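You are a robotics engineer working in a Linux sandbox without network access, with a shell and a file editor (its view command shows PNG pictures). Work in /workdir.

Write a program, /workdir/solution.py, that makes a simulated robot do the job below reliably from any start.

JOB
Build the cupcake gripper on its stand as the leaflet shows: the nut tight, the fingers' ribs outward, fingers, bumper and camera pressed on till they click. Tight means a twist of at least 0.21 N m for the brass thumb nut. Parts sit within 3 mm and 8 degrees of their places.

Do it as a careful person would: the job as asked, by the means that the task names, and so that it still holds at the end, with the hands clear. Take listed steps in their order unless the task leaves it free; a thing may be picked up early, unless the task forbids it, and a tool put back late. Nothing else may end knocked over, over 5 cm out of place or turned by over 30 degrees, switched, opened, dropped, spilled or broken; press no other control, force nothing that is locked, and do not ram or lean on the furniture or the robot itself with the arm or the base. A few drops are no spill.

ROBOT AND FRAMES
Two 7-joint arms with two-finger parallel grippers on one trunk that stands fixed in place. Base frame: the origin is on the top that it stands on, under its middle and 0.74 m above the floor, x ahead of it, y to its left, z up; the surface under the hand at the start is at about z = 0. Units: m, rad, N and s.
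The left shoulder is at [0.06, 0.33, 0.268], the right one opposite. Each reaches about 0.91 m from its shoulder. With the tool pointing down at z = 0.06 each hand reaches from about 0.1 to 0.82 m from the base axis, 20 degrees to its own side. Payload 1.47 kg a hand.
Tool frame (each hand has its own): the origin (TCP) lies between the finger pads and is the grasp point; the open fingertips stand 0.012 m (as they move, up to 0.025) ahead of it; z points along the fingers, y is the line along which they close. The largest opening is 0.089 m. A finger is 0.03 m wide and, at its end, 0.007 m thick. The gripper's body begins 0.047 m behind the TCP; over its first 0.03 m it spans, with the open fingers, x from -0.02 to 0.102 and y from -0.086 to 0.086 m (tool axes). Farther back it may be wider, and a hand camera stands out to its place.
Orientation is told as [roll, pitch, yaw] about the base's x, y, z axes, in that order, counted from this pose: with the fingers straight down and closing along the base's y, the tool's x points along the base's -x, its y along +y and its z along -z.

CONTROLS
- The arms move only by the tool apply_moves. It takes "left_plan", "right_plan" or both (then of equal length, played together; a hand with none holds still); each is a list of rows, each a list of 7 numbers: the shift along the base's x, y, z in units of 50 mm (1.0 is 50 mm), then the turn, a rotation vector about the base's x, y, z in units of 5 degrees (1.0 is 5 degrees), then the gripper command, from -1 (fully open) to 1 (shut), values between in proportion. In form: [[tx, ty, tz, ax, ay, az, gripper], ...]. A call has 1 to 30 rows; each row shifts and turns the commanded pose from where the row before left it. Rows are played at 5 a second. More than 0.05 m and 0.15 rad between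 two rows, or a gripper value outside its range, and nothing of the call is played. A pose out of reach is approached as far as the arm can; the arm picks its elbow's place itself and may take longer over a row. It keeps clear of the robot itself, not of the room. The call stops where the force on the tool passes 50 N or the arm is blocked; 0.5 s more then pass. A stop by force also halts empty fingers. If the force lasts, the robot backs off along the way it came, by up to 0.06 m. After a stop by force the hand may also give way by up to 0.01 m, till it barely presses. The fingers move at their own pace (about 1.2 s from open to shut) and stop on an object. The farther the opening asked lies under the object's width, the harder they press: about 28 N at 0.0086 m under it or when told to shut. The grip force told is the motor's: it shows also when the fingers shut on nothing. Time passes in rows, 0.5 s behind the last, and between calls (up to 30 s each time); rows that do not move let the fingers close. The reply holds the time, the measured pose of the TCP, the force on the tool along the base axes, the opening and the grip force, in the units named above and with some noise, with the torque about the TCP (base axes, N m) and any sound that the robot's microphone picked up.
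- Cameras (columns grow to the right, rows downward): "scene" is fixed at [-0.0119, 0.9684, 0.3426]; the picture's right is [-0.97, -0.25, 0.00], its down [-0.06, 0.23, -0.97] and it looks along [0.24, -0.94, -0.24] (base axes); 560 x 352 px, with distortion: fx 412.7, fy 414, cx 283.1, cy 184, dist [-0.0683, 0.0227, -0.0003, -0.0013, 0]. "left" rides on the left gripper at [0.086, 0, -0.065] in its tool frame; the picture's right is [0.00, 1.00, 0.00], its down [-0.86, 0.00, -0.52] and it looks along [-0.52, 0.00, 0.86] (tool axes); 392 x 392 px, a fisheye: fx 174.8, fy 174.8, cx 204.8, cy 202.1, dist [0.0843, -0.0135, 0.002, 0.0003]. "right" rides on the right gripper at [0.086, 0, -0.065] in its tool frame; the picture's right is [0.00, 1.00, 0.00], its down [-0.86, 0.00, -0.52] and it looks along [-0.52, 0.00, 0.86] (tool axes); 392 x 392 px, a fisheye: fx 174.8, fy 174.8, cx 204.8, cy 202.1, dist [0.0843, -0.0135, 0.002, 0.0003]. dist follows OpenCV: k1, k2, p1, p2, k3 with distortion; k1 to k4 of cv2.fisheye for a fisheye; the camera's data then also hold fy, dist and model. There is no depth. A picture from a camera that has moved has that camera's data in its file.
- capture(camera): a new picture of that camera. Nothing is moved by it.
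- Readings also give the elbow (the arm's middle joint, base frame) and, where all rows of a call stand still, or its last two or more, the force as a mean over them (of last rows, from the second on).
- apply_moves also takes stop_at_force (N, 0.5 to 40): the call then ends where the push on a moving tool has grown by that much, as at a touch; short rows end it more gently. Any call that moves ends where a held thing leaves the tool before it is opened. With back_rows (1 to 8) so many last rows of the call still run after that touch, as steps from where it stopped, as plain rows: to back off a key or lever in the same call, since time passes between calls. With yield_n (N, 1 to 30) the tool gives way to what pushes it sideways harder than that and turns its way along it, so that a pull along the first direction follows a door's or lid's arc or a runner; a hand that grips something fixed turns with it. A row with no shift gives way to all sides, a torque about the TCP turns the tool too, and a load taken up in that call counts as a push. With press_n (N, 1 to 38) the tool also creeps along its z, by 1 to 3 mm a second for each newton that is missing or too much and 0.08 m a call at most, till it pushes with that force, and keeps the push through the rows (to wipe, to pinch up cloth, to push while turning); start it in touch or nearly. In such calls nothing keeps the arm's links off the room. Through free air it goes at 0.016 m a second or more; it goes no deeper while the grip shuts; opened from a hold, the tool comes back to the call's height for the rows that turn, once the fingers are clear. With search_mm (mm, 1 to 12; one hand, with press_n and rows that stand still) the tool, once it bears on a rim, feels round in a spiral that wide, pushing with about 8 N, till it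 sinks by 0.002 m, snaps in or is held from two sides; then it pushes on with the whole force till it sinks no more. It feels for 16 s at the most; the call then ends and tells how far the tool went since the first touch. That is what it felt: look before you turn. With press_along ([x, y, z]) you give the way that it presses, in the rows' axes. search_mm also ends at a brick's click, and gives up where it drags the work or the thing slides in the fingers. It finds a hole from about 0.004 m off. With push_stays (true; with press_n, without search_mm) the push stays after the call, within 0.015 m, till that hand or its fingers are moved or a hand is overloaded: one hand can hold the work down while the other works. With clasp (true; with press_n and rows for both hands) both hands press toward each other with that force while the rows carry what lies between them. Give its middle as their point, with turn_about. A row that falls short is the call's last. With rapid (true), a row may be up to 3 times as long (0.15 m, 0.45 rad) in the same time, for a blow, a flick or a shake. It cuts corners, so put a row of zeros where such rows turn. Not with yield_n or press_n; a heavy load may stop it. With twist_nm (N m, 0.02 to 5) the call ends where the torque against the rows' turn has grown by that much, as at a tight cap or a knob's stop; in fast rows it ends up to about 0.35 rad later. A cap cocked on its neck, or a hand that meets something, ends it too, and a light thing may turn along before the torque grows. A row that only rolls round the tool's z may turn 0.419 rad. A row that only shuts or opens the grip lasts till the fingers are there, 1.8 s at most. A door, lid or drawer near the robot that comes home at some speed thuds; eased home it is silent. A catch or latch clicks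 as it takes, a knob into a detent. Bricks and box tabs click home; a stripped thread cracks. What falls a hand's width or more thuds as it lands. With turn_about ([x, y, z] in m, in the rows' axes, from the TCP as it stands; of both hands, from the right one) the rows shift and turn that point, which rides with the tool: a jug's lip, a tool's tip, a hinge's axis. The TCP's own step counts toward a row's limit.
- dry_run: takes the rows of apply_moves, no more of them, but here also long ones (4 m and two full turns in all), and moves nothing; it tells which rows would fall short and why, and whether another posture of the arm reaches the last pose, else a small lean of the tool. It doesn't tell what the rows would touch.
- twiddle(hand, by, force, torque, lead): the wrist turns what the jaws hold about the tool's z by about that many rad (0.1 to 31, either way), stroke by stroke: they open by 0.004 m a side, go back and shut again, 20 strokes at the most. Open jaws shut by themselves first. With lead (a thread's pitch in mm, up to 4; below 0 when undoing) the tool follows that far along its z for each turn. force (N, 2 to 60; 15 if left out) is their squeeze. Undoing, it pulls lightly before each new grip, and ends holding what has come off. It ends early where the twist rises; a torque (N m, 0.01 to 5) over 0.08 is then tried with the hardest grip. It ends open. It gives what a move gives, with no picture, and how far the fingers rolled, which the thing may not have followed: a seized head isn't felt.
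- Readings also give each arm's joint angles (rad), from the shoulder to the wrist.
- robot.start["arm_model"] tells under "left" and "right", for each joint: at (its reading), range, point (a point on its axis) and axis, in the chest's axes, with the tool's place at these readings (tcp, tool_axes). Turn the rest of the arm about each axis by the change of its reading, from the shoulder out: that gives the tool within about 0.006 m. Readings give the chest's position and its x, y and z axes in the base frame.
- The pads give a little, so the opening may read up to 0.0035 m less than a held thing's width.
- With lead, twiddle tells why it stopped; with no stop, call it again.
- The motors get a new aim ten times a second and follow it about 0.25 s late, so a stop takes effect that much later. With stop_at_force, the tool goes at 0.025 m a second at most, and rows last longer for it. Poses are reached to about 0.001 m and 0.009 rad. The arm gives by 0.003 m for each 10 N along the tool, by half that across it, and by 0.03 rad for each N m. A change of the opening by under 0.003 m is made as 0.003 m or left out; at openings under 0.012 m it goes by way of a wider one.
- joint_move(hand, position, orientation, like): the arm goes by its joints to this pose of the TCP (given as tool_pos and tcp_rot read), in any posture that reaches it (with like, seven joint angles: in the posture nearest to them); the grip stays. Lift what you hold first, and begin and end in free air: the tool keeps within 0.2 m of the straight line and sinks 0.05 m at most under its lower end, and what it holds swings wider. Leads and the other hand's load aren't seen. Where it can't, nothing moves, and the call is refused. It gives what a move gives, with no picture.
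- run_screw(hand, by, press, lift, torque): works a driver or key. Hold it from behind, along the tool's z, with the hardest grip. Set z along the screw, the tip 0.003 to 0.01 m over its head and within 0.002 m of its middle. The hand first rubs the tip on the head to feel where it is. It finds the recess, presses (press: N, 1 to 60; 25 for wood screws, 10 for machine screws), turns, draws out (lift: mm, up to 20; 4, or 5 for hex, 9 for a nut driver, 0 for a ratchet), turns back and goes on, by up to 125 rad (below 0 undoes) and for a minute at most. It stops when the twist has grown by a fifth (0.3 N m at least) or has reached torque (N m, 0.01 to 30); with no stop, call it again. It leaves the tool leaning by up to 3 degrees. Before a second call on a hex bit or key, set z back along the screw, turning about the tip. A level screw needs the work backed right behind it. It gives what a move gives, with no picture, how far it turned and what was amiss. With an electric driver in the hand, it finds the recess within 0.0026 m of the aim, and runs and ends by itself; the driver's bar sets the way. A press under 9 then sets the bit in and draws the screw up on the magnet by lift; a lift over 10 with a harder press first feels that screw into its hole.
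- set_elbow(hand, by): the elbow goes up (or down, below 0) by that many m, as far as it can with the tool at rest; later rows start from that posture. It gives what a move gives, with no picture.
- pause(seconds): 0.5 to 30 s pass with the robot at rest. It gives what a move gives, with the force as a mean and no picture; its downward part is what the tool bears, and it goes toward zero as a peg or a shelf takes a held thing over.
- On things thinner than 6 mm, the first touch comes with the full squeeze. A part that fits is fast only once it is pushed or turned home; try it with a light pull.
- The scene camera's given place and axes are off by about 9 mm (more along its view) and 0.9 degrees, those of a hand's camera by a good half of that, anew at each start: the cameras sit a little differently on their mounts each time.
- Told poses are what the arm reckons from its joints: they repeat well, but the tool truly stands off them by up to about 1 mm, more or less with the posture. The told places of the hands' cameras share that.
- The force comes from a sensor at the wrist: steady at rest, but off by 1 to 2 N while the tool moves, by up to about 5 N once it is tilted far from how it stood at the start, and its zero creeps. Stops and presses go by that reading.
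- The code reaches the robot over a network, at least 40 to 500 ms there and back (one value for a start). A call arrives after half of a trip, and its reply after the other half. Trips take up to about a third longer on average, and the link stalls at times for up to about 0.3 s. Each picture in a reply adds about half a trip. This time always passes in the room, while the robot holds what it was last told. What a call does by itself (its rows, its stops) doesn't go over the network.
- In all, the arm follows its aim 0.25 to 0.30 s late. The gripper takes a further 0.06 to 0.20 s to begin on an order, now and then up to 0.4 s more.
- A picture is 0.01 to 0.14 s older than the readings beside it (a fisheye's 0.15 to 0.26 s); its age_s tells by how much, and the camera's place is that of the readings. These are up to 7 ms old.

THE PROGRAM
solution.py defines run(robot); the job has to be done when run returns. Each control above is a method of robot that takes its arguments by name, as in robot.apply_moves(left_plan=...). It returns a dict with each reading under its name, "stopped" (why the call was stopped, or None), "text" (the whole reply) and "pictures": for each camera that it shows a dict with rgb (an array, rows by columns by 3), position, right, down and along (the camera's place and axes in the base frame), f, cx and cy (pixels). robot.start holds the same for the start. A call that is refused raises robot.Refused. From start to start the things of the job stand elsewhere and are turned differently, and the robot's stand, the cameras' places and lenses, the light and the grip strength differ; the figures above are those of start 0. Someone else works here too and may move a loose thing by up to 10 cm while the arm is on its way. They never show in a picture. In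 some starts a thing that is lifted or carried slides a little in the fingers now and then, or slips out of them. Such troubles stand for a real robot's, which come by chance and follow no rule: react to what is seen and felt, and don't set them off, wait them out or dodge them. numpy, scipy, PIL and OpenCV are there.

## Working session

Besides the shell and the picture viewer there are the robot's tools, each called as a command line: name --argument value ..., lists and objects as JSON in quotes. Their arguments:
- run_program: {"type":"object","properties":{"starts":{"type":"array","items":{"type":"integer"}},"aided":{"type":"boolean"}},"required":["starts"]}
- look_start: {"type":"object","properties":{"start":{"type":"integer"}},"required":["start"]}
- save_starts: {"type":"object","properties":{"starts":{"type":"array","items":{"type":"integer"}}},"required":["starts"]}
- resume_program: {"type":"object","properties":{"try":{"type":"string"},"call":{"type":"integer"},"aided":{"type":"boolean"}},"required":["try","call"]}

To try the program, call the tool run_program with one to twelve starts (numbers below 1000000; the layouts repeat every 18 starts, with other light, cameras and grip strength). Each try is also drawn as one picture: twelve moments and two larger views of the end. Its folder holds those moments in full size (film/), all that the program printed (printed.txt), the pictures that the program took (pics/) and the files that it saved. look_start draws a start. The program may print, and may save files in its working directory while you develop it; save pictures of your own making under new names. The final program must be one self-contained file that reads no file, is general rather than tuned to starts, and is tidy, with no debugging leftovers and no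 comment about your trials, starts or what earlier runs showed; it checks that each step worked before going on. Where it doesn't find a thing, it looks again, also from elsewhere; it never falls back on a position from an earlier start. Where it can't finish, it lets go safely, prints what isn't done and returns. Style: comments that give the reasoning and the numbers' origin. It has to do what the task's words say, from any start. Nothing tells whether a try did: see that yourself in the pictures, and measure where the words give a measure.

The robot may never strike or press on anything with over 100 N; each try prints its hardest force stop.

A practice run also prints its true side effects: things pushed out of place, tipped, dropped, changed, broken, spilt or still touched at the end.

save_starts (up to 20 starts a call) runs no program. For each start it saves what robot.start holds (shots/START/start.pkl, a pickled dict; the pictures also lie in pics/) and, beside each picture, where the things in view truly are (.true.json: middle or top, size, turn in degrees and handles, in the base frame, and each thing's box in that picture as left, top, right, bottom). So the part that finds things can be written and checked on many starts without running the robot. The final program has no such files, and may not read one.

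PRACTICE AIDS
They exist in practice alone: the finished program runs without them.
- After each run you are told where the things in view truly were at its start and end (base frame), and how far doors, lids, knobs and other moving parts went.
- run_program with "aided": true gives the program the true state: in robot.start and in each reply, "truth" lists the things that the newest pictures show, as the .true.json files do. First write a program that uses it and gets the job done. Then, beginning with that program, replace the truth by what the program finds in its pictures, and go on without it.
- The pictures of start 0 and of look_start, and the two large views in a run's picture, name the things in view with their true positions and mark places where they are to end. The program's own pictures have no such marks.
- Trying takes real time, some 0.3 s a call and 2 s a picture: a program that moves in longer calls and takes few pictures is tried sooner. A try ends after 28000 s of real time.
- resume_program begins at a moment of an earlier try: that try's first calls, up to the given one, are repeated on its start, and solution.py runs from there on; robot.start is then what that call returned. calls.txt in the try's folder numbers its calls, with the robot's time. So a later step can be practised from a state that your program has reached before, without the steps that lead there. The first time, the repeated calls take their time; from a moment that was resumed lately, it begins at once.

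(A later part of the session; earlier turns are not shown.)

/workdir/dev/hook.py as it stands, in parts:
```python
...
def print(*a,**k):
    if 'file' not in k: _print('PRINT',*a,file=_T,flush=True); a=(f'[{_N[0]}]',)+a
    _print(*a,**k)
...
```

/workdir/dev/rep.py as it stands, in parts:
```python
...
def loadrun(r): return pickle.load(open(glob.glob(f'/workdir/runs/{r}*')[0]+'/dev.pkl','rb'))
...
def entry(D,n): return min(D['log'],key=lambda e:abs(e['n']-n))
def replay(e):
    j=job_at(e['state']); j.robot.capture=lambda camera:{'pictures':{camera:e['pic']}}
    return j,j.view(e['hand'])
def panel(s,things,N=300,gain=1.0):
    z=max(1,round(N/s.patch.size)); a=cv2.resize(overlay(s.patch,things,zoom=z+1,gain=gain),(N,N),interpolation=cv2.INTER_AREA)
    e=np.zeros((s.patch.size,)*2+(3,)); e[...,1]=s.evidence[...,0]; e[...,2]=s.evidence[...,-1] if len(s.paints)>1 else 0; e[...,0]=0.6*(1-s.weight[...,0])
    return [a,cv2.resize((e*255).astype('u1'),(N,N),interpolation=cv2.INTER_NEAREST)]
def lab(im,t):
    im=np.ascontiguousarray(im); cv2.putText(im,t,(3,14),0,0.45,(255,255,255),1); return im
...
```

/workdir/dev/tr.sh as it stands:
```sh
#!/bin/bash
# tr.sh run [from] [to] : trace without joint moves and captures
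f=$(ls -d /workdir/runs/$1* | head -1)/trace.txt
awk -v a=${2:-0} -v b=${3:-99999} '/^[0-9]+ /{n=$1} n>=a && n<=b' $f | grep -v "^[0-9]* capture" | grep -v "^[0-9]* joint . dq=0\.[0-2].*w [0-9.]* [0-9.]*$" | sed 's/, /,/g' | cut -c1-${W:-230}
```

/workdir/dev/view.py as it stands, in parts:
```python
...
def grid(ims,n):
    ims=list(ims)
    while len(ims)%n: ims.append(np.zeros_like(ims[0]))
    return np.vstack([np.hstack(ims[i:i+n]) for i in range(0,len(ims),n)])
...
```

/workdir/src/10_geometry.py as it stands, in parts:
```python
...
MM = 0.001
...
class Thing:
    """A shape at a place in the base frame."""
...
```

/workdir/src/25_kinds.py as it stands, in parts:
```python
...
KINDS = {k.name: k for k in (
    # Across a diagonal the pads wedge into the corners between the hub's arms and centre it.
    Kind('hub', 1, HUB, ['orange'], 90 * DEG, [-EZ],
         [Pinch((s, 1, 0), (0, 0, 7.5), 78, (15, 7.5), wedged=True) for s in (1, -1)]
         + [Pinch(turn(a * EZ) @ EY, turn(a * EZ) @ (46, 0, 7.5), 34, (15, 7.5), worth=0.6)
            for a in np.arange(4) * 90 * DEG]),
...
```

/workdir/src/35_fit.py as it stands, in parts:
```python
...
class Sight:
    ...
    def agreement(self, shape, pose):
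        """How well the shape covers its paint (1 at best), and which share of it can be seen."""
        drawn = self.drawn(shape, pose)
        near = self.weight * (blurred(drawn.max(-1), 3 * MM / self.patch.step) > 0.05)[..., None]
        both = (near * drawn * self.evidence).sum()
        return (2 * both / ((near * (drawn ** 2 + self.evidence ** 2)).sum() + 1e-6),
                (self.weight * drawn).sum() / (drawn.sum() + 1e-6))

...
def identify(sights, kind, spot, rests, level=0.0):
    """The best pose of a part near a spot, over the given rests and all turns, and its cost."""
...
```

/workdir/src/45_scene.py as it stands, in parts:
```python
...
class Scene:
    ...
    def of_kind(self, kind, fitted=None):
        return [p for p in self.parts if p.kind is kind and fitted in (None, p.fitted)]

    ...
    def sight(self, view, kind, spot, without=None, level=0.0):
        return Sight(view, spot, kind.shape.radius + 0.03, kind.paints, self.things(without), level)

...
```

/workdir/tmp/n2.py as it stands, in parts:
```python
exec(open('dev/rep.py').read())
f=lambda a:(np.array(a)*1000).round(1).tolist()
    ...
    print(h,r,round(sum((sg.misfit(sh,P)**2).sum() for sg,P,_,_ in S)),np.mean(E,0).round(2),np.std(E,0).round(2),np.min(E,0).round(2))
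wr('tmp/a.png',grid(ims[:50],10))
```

```bash
cd /workdir; W=220 dev/tr.sh 016_start1 70 112 | sed 's/ r \[[^]]*\]//; s/Tz [-0-9.]*//' | grep -v "^[0-9]* joint"; echo; W=220 dev/tr.sh 016_start1 385 430 | sed 's/ r \[[^]]*\]//; s/Tz [-0-9.]*//' | grep -v "^[0-9]* joint"
```

```text
70 apply l stop_a=5 n=2 d=[0.0,-0.2,-0.7] g=1.0 p [340.0,-36.4,129.9] F [-0.5,0.1,-0.4]  w 24.0 27.8
71 apply l stop_a=5 n=2 d=[-1.1,0.0,0.2] g=1.0 p [338.7,-37.1,129.9] F [0.0,0.1,-0.4]  w 24.0 28.0
    HELD mount@[338.9,-38.8,107.8] y90 r0 d0.00 tilt0  truth[0.1,-2.2,0.2] yaw90.0 tilt1
73 apply l stop_a=4 n=10 d=[0.2,0.7,-21.8] g=1.0 p [338.4,-36.4,122.2] F [-0.3,0.3,0.5]  w 24.0 27.9 stopped in row 6 (left hand): FORCE
74 apply l press_=[0,0,-1] press_=8 n=6 d=[0.0,0.0,0.0] g=1.0 p [339.7,-38.0,121.9] F [-1.2,1.5,8.5]  w 24.0 28.3
75 apply l press_=[0,0,-1] press_=10 search=3 n=6 d=[0.0,0.0,0.0] g=1.0 p [339.4,-33.6,108.9] F [-0.5,0.5,1.4]  w 24.0 28.0 the left tool went since the first touch: [0.0001,0.0043,-0.0131] stopp
76 apply l n=3 d=[0.0,0.0,0.0] g=0.11 p [339.5,-34.0,109.0] F [-0.3,0.2,-0.1]  w 40.0 0.1
77 apply l n=5 d=[0.0,0.0,60.0] g=0.11 p [339.9,-34.2,168.8] F [0.0,0.1,0.0]  w 40.0 0.1
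    - lost mount@[65.3,205.0,19.0] y141 r0 d0.35
    + new mount@[109.7,204.0,19.0] y-46 r0 d0.46  truth[1.3,-8.0,0.0] yaw-23.0 tilt0
INSPECT True mount@[339.6,-37.3,87.0] y90 r0 d0.17 [0.92 0.96]  truth[-0.6,-1.7,-0.0] yaw90.0 tilt0 hub hub@[339.6,-78.5,73.5] y-0 r0 d0.15  truth[0.4,-1.5,0.5] yaw0.0 tilt0
STATE 78 mount
CHOSE mount@[207.7,29.1,19.0] y-82 r0 d0.26 right pinch1 lean0 open32 cost0.3/0.4 final=False goal[380.0,97.3,0.0] cpu16
85 apply r n=3 d=[0.0,0.0,0.0] g=0.28 p [208.7,27.2,114.7] F [0.3,0.1,0.2]  w 32.0 0.1
    ~ finger@[220.4,-2.5,11.2] y56 r2 d0.18 by 2.0  truth[0.6,0.5,-0.2] yaw57.0 tilt92
    ~ mount@[107.7,199.7,19.0] y-34 r0 d0.28 by 10.5  truth[3.3,-3.7,0.0] yaw-23.0 tilt0
87 apply r stop_a=5 n=5 d=[-0.5,0.1,-47.8] g=0.28 p [207.9,26.7,67.1] F [-0.1,0.0,0.3]  w 32.0 0.0
88 apply r stop_a=5 n=2 d=[0.3,0.6,-0.2] g=0.28 p [208.0,27.5,66.9] F [-0.1,0.2,0.5]  w 32.0 0.0
89 apply r stop_a=5 n=5 d=[0.2,-0.2,-12.0] g=0.28 p [208.1,27.3,55.3] F [0.2,0.0,0.4]  w 32.0 0.1
90 apply r n=3 d=[0.0,0.0,0.0] g=1.0 p [208.3,27.3,55.3] F [0.4,-0.1,0.1]  w 0.0 22.1
91 apply r n=3 d=[0.0,0.0,0.0] g=0.28 p [208.3,27.3,55.3] F [0.4,0.0,0.2]  w 32.0 0.1
92 apply r n=5 d=[-0.1,-0.0,59.6] g=0.28 p [208.3,27.4,115.0] F [0.3,0.2,0.3]  w 32.0 0.0
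PRINT Trying again: the jaws shut to 0.0 mm on the mount.
STATE 92 mount
94 apply r n=3 d=[0.0,0.0,0.0] g=-0.35 p [168.4,-9.8,151.9] F [0.3,0.2,0.5]  w 60.2 0.2
    ~ mount@[134.9,64.6,19.0] y-94 r0 d0.22 by 71.1  truth[3.1,0.4,0.0] yaw-90.0 tilt0
    ~ mount@[105.6,205.5,20.1] y96 r2 d0.27 by 51.9  truth[5.4,-9.5,-1.1] yaw-23.0 tilt0
CHOSE mount@[207.7,29.1,19.0] y-82 r0 d1.00 left pinch1 lean0 open32 cost0.7/0.6 final=False goal[381.4,97.6,0.0] cpu22
104 apply l n=3 d=[0.0,0.0,0.0] g=0.28 p [207.8,25.8,115.2] F [-0.1,-0.2,-0.3]  w 32.0 0.0
    ~ finger@[221.0,-2.4,11.2] y56 r2 d0.19 by 0.7  truth[0.0,0.4,-0.2] yaw57.0 tilt92
    ~ mount@[303.9,218.6,19.0] y125 r0 d0.28 by 22.1  truth[-6.9,-10.6,1.0] yaw164.0 tilt6
106 apply l stop_a=5 n=5 d=[0.2,-0.4,-48.3] g=0.28 p [207.8,25.1,66.8] F [0.1,-0.2,-0.1]  w 32.0 0.0
107 apply l stop_a=5 n=5 d=[0.2,0.3,-11.9] g=0.28 p [207.9,25.8,54.5] F [0.3,-0.1,-0.2]  w 32.0 0.0
108 apply l n=3 d=[0.0,0.0,0.0] g=1.0 p [207.9,25.8,54.5] F [0.1,-0.4,-0.2]  w 0.0 23.0
109 apply l n=3 d=[0.0,0.0,0.0] g=0.28 p [207.9,25.8,54.5] F [0.3,0.0,0.1]  w 32.0 0.1
110 apply l n=6 d=[0.1,-0.4,60.4] g=0.28 p [207.7,25.1,114.9] F [-0.1,-0.1,-0.3]  w 32.0 0.0
PRINT Trying again: the jaws shut to 0.0 mm on the mount.
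STATE 110 mount
112 apply l n=3 d=[0.0,0.0,0.0] g=-0.35 p [167.7,-11.5,152.0] F [0.2,-0.2,-0.5]  w 60.2 0.1

393 apply l n=3 d=[0.0,0.0,0.0] g=-0.71 p [182.8,-141.1,84.6] F [0.2,-0.3,-0.4]  w 76.2 0.1
    ~ disc@[182.4,-139.2,4.5] y0 r0 d0.17 by 0.4  truth[0.6,-0.8,0.5] yaw10.0 tilt0
395 apply l stop_a=5 n=5 d=[-0.5,1.0,-48.0] g=-0.71 p [182.2,-139.4,36.6] F [0.3,-0.5,-0.3]  w 76.2 0.1
396 apply l stop_a=5 n=2 d=[0.1,-0.7,-0.0] g=-0.71 p [181.9,-140.9,36.6] F [-0.2,-0.7,-0.5]  w 76.2 0.2
397 apply l stop_a=5 n=2 d=[0.4,0.8,-0.0] g=-0.71 p [182.4,-139.5,36.6] F [0.0,-0.4,-0.5]  w 76.2 0.0
398 apply l stop_a=5 n=6 d=[-0.1,-0.6,-12.0] g=-0.71 p [182.9,-140.2,24.4] F [0.2,-0.5,-0.4]  w 76.2 0.1
399 apply l stop_a=5 n=2 d=[-0.6,0.1,0.2] g=-0.71 p [182.1,-139.9,25.5] F [0.2,-0.2,-0.5]  w 76.2 0.0
400 apply l stop_a=5 n=2 d=[0.2,-0.2,-0.9] g=-0.71 p [182.1,-139.7,24.4] F [0.0,-0.5,-0.4]  w 76.2 0.0
401 apply l n=3 d=[0.0,0.0,0.0] g=1.0 p [182.6,-139.9,24.5] F [0.4,0.0,0.0]  w 0.0 22.6
402 apply l n=3 d=[0.0,0.0,0.0] g=-0.71 p [182.8,-140.1,23.8] F [0.3,-0.2,-0.5]  w 76.2 0.0
403 apply l n=6 d=[-0.5,-0.0,60.8] g=-0.71 p [181.6,-140.3,85.3] F [0.0,-0.4,-0.6]  w 76.2 0.0
PRINT Trying again: the jaws shut to 0.0 mm on the disc.
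STATE 403 disc
CHOSE disc@[126.9,-121.4,4.5] y0 r0 d0.20 left pinch6 lean0 open76 cost0.2/0.5 final=True goal[339.4,-79.2,96.5] cpu164
    ~ disc@[125.9,-120.8,4.5] y0 r0 d0.17 by 1.1  truth[2.1,-1.2,0.5] yaw18.0 tilt0
408 apply l stop_a=5 n=5 d=[-0.9,0.5,-48.2] g=-0.71 p [125.9,-121.4,36.4] F [-0.2,-0.1,-0.5]  w 76.2 0.0
409 apply l stop_a=5 n=5 d=[-0.1,-0.3,-11.8] g=-0.71 p [126.1,-121.9,24.3] F [0.0,-0.1,-0.1]  w 76.2 0.1
410 apply l n=3 d=[0.0,0.0,0.0] g=1.0 p [126.2,-122.0,24.4] F [0.0,-0.2,0.2]  w 52.8 27.1
411 apply l n=6 d=[-0.4,0.3,60.2] g=1.0 p [125.9,-121.5,84.2] F [-0.1,-0.7,-0.7]  w 52.8 27.3
414 apply l stop_a=5 n=4 d=[1.5,0.0,-32.3] g=1.0 p [341.1,-80.6,154.2] F [-0.2,-0.6,-0.5]  w 52.8 26.9
415 apply l stop_a=5 n=2 d=[-1.7,0.3,0.1] g=1.0 p [338.7,-79.7,154.0] F [0.2,-0.3,-0.7]  w 52.8 27.8
416 apply l stop_a=5 n=2 d=[0.7,-0.6,0.3] g=1.0 p [339.8,-80.0,154.8] F [-0.3,-0.3,-0.8]  w 52.8 27.6
    HELD disc@[339.8,-79.0,135.0] y45 r0 d0.00 tilt0  truth[0.2,-1.0,-0.0] yaw64.0 tilt0
418 apply l stop_a=4 n=16 d=[-0.4,-0.3,-35.0] g=1.0 p [339.5,-80.5,119.9] F [-0.3,-0.4,-0.7]  w 52.8 27.1
419 apply l n=3 d=[0.0,0.0,0.0] g=-0.62 p [339.5,-80.5,120.0] F [-0.3,-0.4,-0.2]  w 72.0 0.0
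420 apply l n=6 d=[0.0,0.0,65.5] g=-0.62 p [340.4,-80.2,185.4] F [0.2,-0.3,-0.1]  w 72.0 0.0
INSPECT True disc@[339.4,-79.2,91.5] y45 r0 d0.17 [0.96 0.84]  truth[0.6,-0.8,0.5] yaw67.0 tilt0 hub hub@[337.6,-79.9,73.5] y1 r0 d0.15  truth[2.4,-0.1,0.5] yaw0.0 tilt0
STATE 421 nut
CHOSE nut@[277.2,-351.4,8.0] y0 r0 d0.21 left pinch8 lean0 open49 cost0.8/0.0 final=True goal[339.4,-79.2,103.0] cpu168
424 apply l n=3 d=[0.0,0.0,0.0] g=-0.11 p [276.9,-352.5,88.6] F [-0.1,0.1,0.1]  w 49.3 0.1
    ~ nut@[284.6,-351.9,14.6] y-74 r1 d0.17 by 26.8  truth[-6.6,-1.1,-6.6] yaw-50.0 tilt0
    ~ bumper@[361.0,-363.2,8.5] y0 r0 d0.17 by 0.9  truth[2.0,0.2,0.5] yaw161.0 tilt0
    ~ finger@[426.3,-388.1,11.2] y157 r2 d0.19 by 2.5  truth[2.7,0.1,-0.2] yaw157.0 tilt92
    ~ finger@[208.0,-486.9,11.2] y-78 r2 d0.19 by 3.6  truth[1.0,-2.1,-0.2] yaw-79.0 tilt92
PRINT Trying again: the nut is not where it was.
STATE 425 nut
PRINT Trying again: no untried grip is left for the nut.
STATE 425 nut
PRINT Not finished: no nut was found that a hand can take.
PRINT calls 429 pics 77 cpu 170
```

```bash
cd /workdir && export OMP_NUM_THREADS=1 && grep -n "mount@\[20[0-9]\.[0-9], [23]" runs/016_start1/trace.txt | head -3; cat > tmp/v.py <<'EOF'
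exec(open('dev/rep.py').read())
# v.py run:n:kind:x,y ...
ims=[]
for a in sys.argv[1:]:
    r,n,k,xy=a.split(':'); D=loadrun(r); e=entry(D,int(n)); j,v=replay(e); k=KINDS[k]; spot=np.array([*map(float,xy.split(',')),12][:3])*MM
    near=[p for p in j.scene.of_kind(k) if np.linalg.norm((p.middle-spot)[:2])<0.03]; p=near[0] if near else None
    s=j.scene.sight(v,k,spot,p)
    out=[]
    for rest in range(len(k.rests)):
        pose,c=identify([s],k,spot,[rest]); out.append((round(c),rest,np.round(np.array(s.agreement(k.shape,pose),float),2).tolist(),pose))
    out.sort(key=lambda o:o[0]); print(a,e['n'],'dist %.2f'%np.linalg.norm(v.eye-spot),[o[:3] for o in out[:3]], p and np.round(np.array(s.agreement(k.shape,p.pose),float),2))
    ims+=[lab(x,f"{r} {e['n']}") for x in panel(s,[Thing(k.shape,out[0][3])],N=300)]
wr('tmp/a.png',grid(ims,min(len(ims),6)))
EOF
grep -B3 "new mount@\[20[0-9]\.[0-9], [23]" runs/016_start1/trace.txt | cut -c1-120 | head; python3 tmp/v.py 016_start1:425:nut:278,-353 016_start1:86:mount:208,29 016_start1:95:mount:208,29
```

```text
46:    + new mount@[207.7, 29.1, 19.0] y-82 r0 d0.26  truth[-69.7, 35.9, -0.0] yaw-90.0 tilt0
110:CHOSE mount@[207.7, 29.1, 19.0] y-82 r0 d0.26 right pinch1 lean0 open32 cost0.3/0.4 final=False goal[380.0, 97.3, 0.0] cpu16
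136:CHOSE mount@[207.7, 29.1, 19.0] y-82 r0 d1.00 left pinch1 lean0 open32 cost0.7/0.6 final=False goal[381.4, 97.6, 0.0] cpu22
    + new hub@[389.9, 84.6, 7.5] y6 r0 d0.25  truth[0.1, -0.6, 0.5] yaw6.0 tilt0
    + new mount@[295.7, 214.8, 19.0] y152 r0 d0.33  truth[1.3, -6.8, 1.0] yaw164.0 tilt6
    + new mount@[107.9, 201.6, 19.0] y-34 r0 d0.42  truth[3.1, -5.6, 0.0] yaw-23.0 tilt0
    + new mount@[207.7, 29.1, 19.0] y-82 r0 d0.26  truth[-69.7, 35.9, -0.0] yaw-90.0 tilt0
016_start1:425:nut:278,-353 425 dist 0.17 [(142, 1, [0.86, 1.0]), (403, 0, [0.72, 1.0])] [0.72 1.  ]
016_start1:86:mount:208,29 86 dist 0.18 [(35, 0, [0.45, 0.02]), (36, 1, [0.44, 0.01]), (36, 3, [0.5, 0.02])] [0.08 0.41]
016_start1:95:mount:208,29 95 dist 0.20 [(7, 0, [0.01, 0.01]), (7, 2, [0.0, 0.01]), (7, 4, [0.0, 0.0])] [0.   0.54]
```

View /workdir/tmp/a.png

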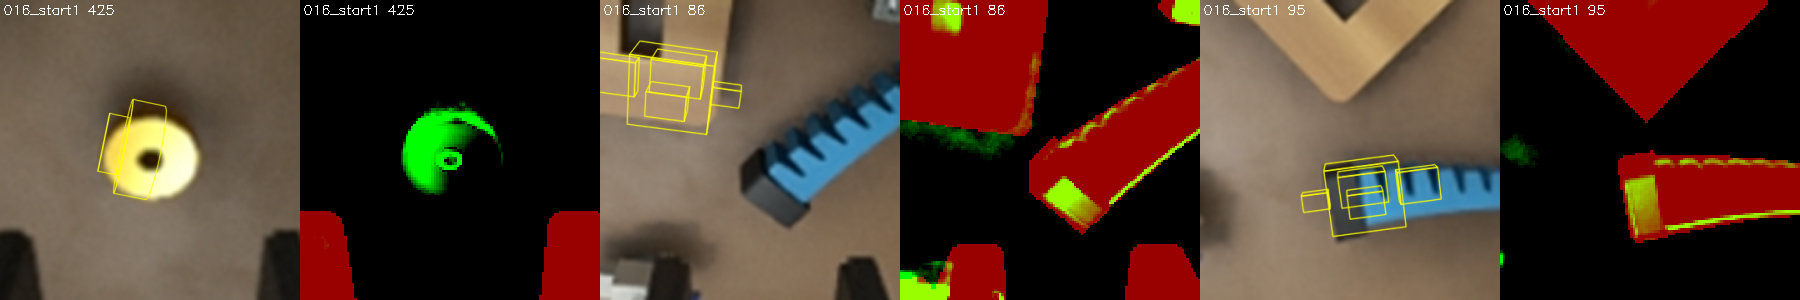

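```bash
cd /workdir; ls src dev; wc -l src/*; cat src/00_head.py src/10_geometry.py src/20_shapes.py
```

```text
dev:
build.py
cal0.py
e1.py
e10.py
e11.py
e12_full.py
e2.py
e3.py
e4.py
e5.py
e6.py
e7.py
e8.py
e9.py
e9lib.py
hook.py
kin0.py
load.py
maps.py
plantest.py
pre.py
rep.py
sub.py
t1.py
tr.sh
view.py
xl2.py
xlib.py

src:
00_head.py
10_geometry.py
20_shapes.py
25_kinds.py
30_view.py
35_fit.py
40_finders.py
45_scene.py
50_arm.py
60_plan.py
70_body.py
80_job.py
     1 src/00_head.py
   152 src/10_geometry.py
    77 src/20_shapes.py
   102 src/25_kinds.py
   144 src/30_view.py
   100 src/35_fit.py
   167 src/40_finders.py
   137 src/45_scene.py
   252 src/50_arm.py
   262 src/60_plan.py
   105 src/70_body.py
   495 src/80_job.py
  1994 total
"""Builds the cupcake gripper on its stand."""
import itertools

import cv2
import numpy as np
from scipy import ndimage
from scipy.optimize import least_squares
from scipy.sparse.csgraph import dijkstra
from scipy.spatial import ConvexHull
from scipy.spatial.transform import Rotation

MM = 0.001
DEG = np.pi / 180
EX, EY, EZ = np.eye(3)
HANDS = ('left', 'right')


class GiveUp(Exception):
    """The job can't go on; the text says why."""


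class Retry(Exception):
    """A step went wrong in a way that a new look and a new plan may mend."""


# --------------------------------------------------------------------------
# Frames (4 x 4 matrices) and solids made of convex pieces
# --------------------------------------------------------------------------

def unit(v):
    return np.asarray(v, float) / np.linalg.norm(v)


def turn(rotvec):
    return Rotation.from_rotvec(rotvec).as_matrix()


def frame(rot=np.eye(3), pos=(0, 0, 0)):
    pose = np.eye(4)
    pose[:3, :3], pose[:3, 3] = rot, pos
    return pose


def flat(x, y, yaw, z=0.0):
    """An upright frame."""
    return frame(turn(yaw * EZ), (x, y, z))


def shifted(pose, by):
    return frame(pose[:3, :3], pose[:3, 3] + by)


def carried(pose, points):
    """Points of a frame (or of a stack of frames), told in the outer frame."""
    return points @ np.swapaxes(pose[..., :3, :3], -1, -2) + pose[..., None, :3, 3]


def inverse(pose):
    return frame(pose[:3, :3].T, -pose[:3, :3].T @ pose[:3, 3])


def rotation_between(a, b):
    """The rotation vector (outer axes) that takes frame a to frame b."""
    return Rotation.from_matrix(b[:3, :3] @ a[:3, :3].T).as_rotvec()


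def yaw_of(pose):
    return np.arctan2(pose[1, 0], pose[0, 0])


def wrap(angle, period=2 * np.pi):
    return (angle + period / 2) % period - period / 2


def levelling(down):
    """The shortest rotation that makes a direction point straight down."""
    axis = np.cross(down, -EZ)
    if np.linalg.norm(axis) < 1e-6:
        return np.eye(3) if down[2] < 0 else turn(np.pi * EY)
    return turn(unit(axis) * np.arccos(np.clip(-down[2], -1, 1)))


class Piece:
    """A convex solid of one paint, from its corners in mm."""

    def __init__(self, corners, paint):
        self.corners, self.paint = np.asarray(corners, float) * MM, paint
        self.hull = ConvexHull(self.corners)
        self.planes = np.unique(self.hull.equations.round(6), axis=0)
        self.middle = self.corners.mean(0)
        # An outline that is dense enough to be cut off where it passes behind a lens.
        self.dots = self.skin(max(0.015, np.ptp(self.corners, axis=0).max() / 12))

    def skin(self, spacing):
        """The corners, and points on the faces about that far apart."""
        points = [self.corners]
        for a, b, c in self.corners[self.hull.simplices]:
            n = int(max(np.linalg.norm([a - b, b - c, c - a], axis=1)) / spacing * 2) + 1
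            i, j = np.triu_indices(n + 1)
            points.append(a + np.outer(i, b - a) / n + np.outer(j - i, c - a) / n)
        points = np.vstack(points)
        first = np.unique(np.round(points / spacing), axis=0, return_index=True)[1]
        return points[np.union1d(first, np.arange(len(self.corners)))]


def box(x, y, z, paint):
    return Piece(list(itertools.product(x, y, z)), paint)


def rod(radius, z, paint, at=(0, 0), sides=20):
    angles = np.arange(sides) * 2 * np.pi / sides
    return Piece([(at[0] + radius * np.cos(a), at[1] + radius * np.sin(a), h)
                  for a in angles for h in z], paint)


def slab(outline, span, across, paint):
    """A plane outline drawn out over a span of the axis with that number."""
    return Piece([np.insert(np.array(p, float), across, s) for p in outline for s in span], paint)


class Shape:
    """A union of convex pieces."""

    def __init__(self, *pieces):
        self.pieces = pieces
        self.corners = np.vstack([p.corners for p in pieces])
        self.middle = (self.corners.min(0) + self.corners.max(0)) / 2
        self.radius = np.linalg.norm(self.corners - self.middle, axis=1).max()
        self.planes = np.vstack([p.planes for p in pieces])
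        self.firsts = np.cumsum([0] + [len(p.planes) for p in pieces[:-1]])

    def distance(self, points):
        """Distance of points from the surface: negative inside, too small off an edge."""
        heights = points @ self.planes[:, :3].T + self.planes[:, 3]
        return np.maximum.reduceat(heights, self.firsts, axis=-1).min(-1)

    def skin(self, spacing):
        points = np.vstack([p.skin(spacing) for p in self.pieces])
        return points[self.distance(points) > -0.1 * MM]


class Thing:
    """A shape at a place in the base frame."""

    def __init__(self, shape, pose):
        self.shape, self.pose = shape, pose

    @property
    def middle(self):
        return carried(self.pose, self.shape.middle)[0]

    def distance(self, points):
        return self.shape.distance((points - self.pose[:3, 3]) @ self.pose[:3, :3])


# --------------------------------------------------------------------------
# The things. Sizes are in mm, measured on the parts, the stand and the robot.
# Each part's frame has its origin under its middle, z up as it sits when built.
# --------------------------------------------------------------------------

HOLE_PITCH = 152 / 12 * MM  # the stand's 152 mm plate has 12 x 12 holes
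PLATE_TOP = 12 * MM
SLOT_RADIUS = 44 * MM       # of the hub's four slots, and so of mounts and fingers
PEG_RADIUS = 80 * MM        # of the camera's peg

# The stand's x axis runs along its bracket, over a corner of the plate.
BRACKET = box((0, 92), (-12.5, 12.5), (34, 40), 'metal')
STAND = Shape(slab([(107.8, 0), (0, 107.8), (-107.8, 0), (0, -107.8)], (0, 12), 2, 'metal'),
              rod(35, (12, 20), 'metal'), rod(25, (20, 50), 'metal'), rod(32, (50, 66), 'metal'),
              rod(11.3, (66, 80), 'metal', sides=4), rod(4, (80, 122), 'metal', sides=8),
              BRACKET, rod(4, (40, 50), 'metal', at=(80, 0), sides=8))
BOARD = Shape(box((-112, 112), (-33, 33), (0, 15), 'wood'))
# The leaflet is a tent; its x axis points from its front foot to its back.
LEAFLET = Shape(slab([(0, 0), (193, 0), (193, 265), (186, 265)], (-210, 210), 1, 'white'))
# Behind the leaflet the table ends; a higher bench with tools on it follows (same frame).
BENCH = Shape(box((250, 1000), (-1200, 1200), (0, 120), 'wood'), box((520, 1000), (-1200, 1200), (120, 400), 'wood'))

HUB = Shape(box((-62.5, 62.5), (-17, 17), (0, 15), 'orange'),
            box((-17, 17), (-62.5, 62.5), (0, 15), 'orange'),
            rod(40.5, (0, 15), 'orange', sides=4))
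MOUNT = Shape(box((-9, 9), (-6, 6), (0, 13), 'white'),             # peg for the hub's slot
              box((-13, 13), (-11.75, 11.75), (13, 29), 'white'),  # body
              box((-28, -13), (-6, 6), (13, 19), 'white'),         # tongue, under the disc
              box((-6, 6), (-4, 4), (29, 38), 'white'),            # peg for the finger
              box((13, 22.5), (-3, 3), (18, 24), 'brass'))         # hose fitting
DISC = Shape(rod(28, (0, 9), 'red', sides=32))
NUT = Shape(rod(9, (0, 6), 'brass'), rod(14.6, (6, 16), 'brass'))
BUMPER = Shape(rod(16, (0, 17), 'green'))
CAMERA = Shape(rod(12, (0, 37), 'black'), rod(8.5, (37, 43), 'metal', sides=12))
# A finger bends toward -x; these are (z, smooth side, tips of the ribs).
FINGER_PROFILE = [(11, -12, 10.5), (45, -12, 3.7), (60, -13.8, -0.5), (77, -17.3, -5.8)]
FINGER = Shape(box((-12, 12), (-12, 12), (0, 11), 'black'),
               *[slab([(a[1], a[0]), (a[2], a[0]), (b[1], b[0]), (b[2], b[0])], (-10, 10), 1, 'blue')
                 for a, b in zip(FINGER_PROFILE, FINGER_PROFILE[1:])])

# The robot's camera mast between the arms, and an arm's foot and column.
MAST = Shape(rod(52, (0, 45), 'black', sides=12), box((-40, 40), (-35, 35), (45, 80), 'black'),
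             box((-105, 70), (-32, 32), (75, 115), 'black'),
             slab([(-12, 110), (38, 110), (-155, 830), (-205, 830)], (-22, 22), 1, 'black'),
             box((-260, -60), (-90, 90), (760, 950), 'black'))
COLUMN = Shape(rod(63, (0, 10), 'white', sides=16), rod(47, (10, 330), 'white', sides=16),
               box((-95, -40), (-15, 15), (15, 50), 'white'))

# The gripper in its tool frame, and one jaw with its links, counted from the pad's tip.
OPEN = 0.0887
CAMERA_AT = np.array([86, 0, -65]) * MM
PAD_HALF_WIDTH, PAD_LENGTH = 15 * MM, 37 * MM
PALM = Shape(Piece([(x * sx, y * sy, z) for x, y, z in ((24, 49, -49), (35, 49, -135), (37, 38, -160))
                    for sx in (-1, 1) for sy in (-1, 1)], 'white'),
             box((-58, -30), (-16, 16), (-119, -83), 'black'),
             slab([(73, -78), (101, -63), (113, -85), (86, -100)], (-18, 18), 1, 'black'),
             slab([(36, -128), (36, -117), (80, -88), (86, -98)], (-12, 12), 1, 'black'))
BARE_PALM = Shape(PALM.pieces[0])        # without the camera
JAW = Shape(slab([(0, 0), (7, 0), (11, -37), (0, -37)], (-15, 15), 0, 'black'),
            Piece([(s * x, y, z) for x, y, z in ((15, 0, -37), (15, 14, -37), (15, 22, -50), (15, 0, -54),
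                                                 (8, 46, -74), (8, 42, -84)) for s in (-1, 1)], 'black'))


def tip_ahead(opening):
    """How far the fingertips stand ahead of the TCP: they swing on 55 mm links."""
    return np.sqrt(0.055 ** 2 - (opening / 2 - 0.0089) ** 2) - 0.030


def jaw_frames(opening):
    return [frame(np.diag([side, side, 1.0]), (0, side * opening / 2, tip_ahead(opening)))
            for side in (1, -1)]


def gripper_things(tool, opening, palm=PALM):
    return [Thing(palm, tool)] + [Thing(JAW, tool @ jaw) for jaw in jaw_frames(opening)]
```

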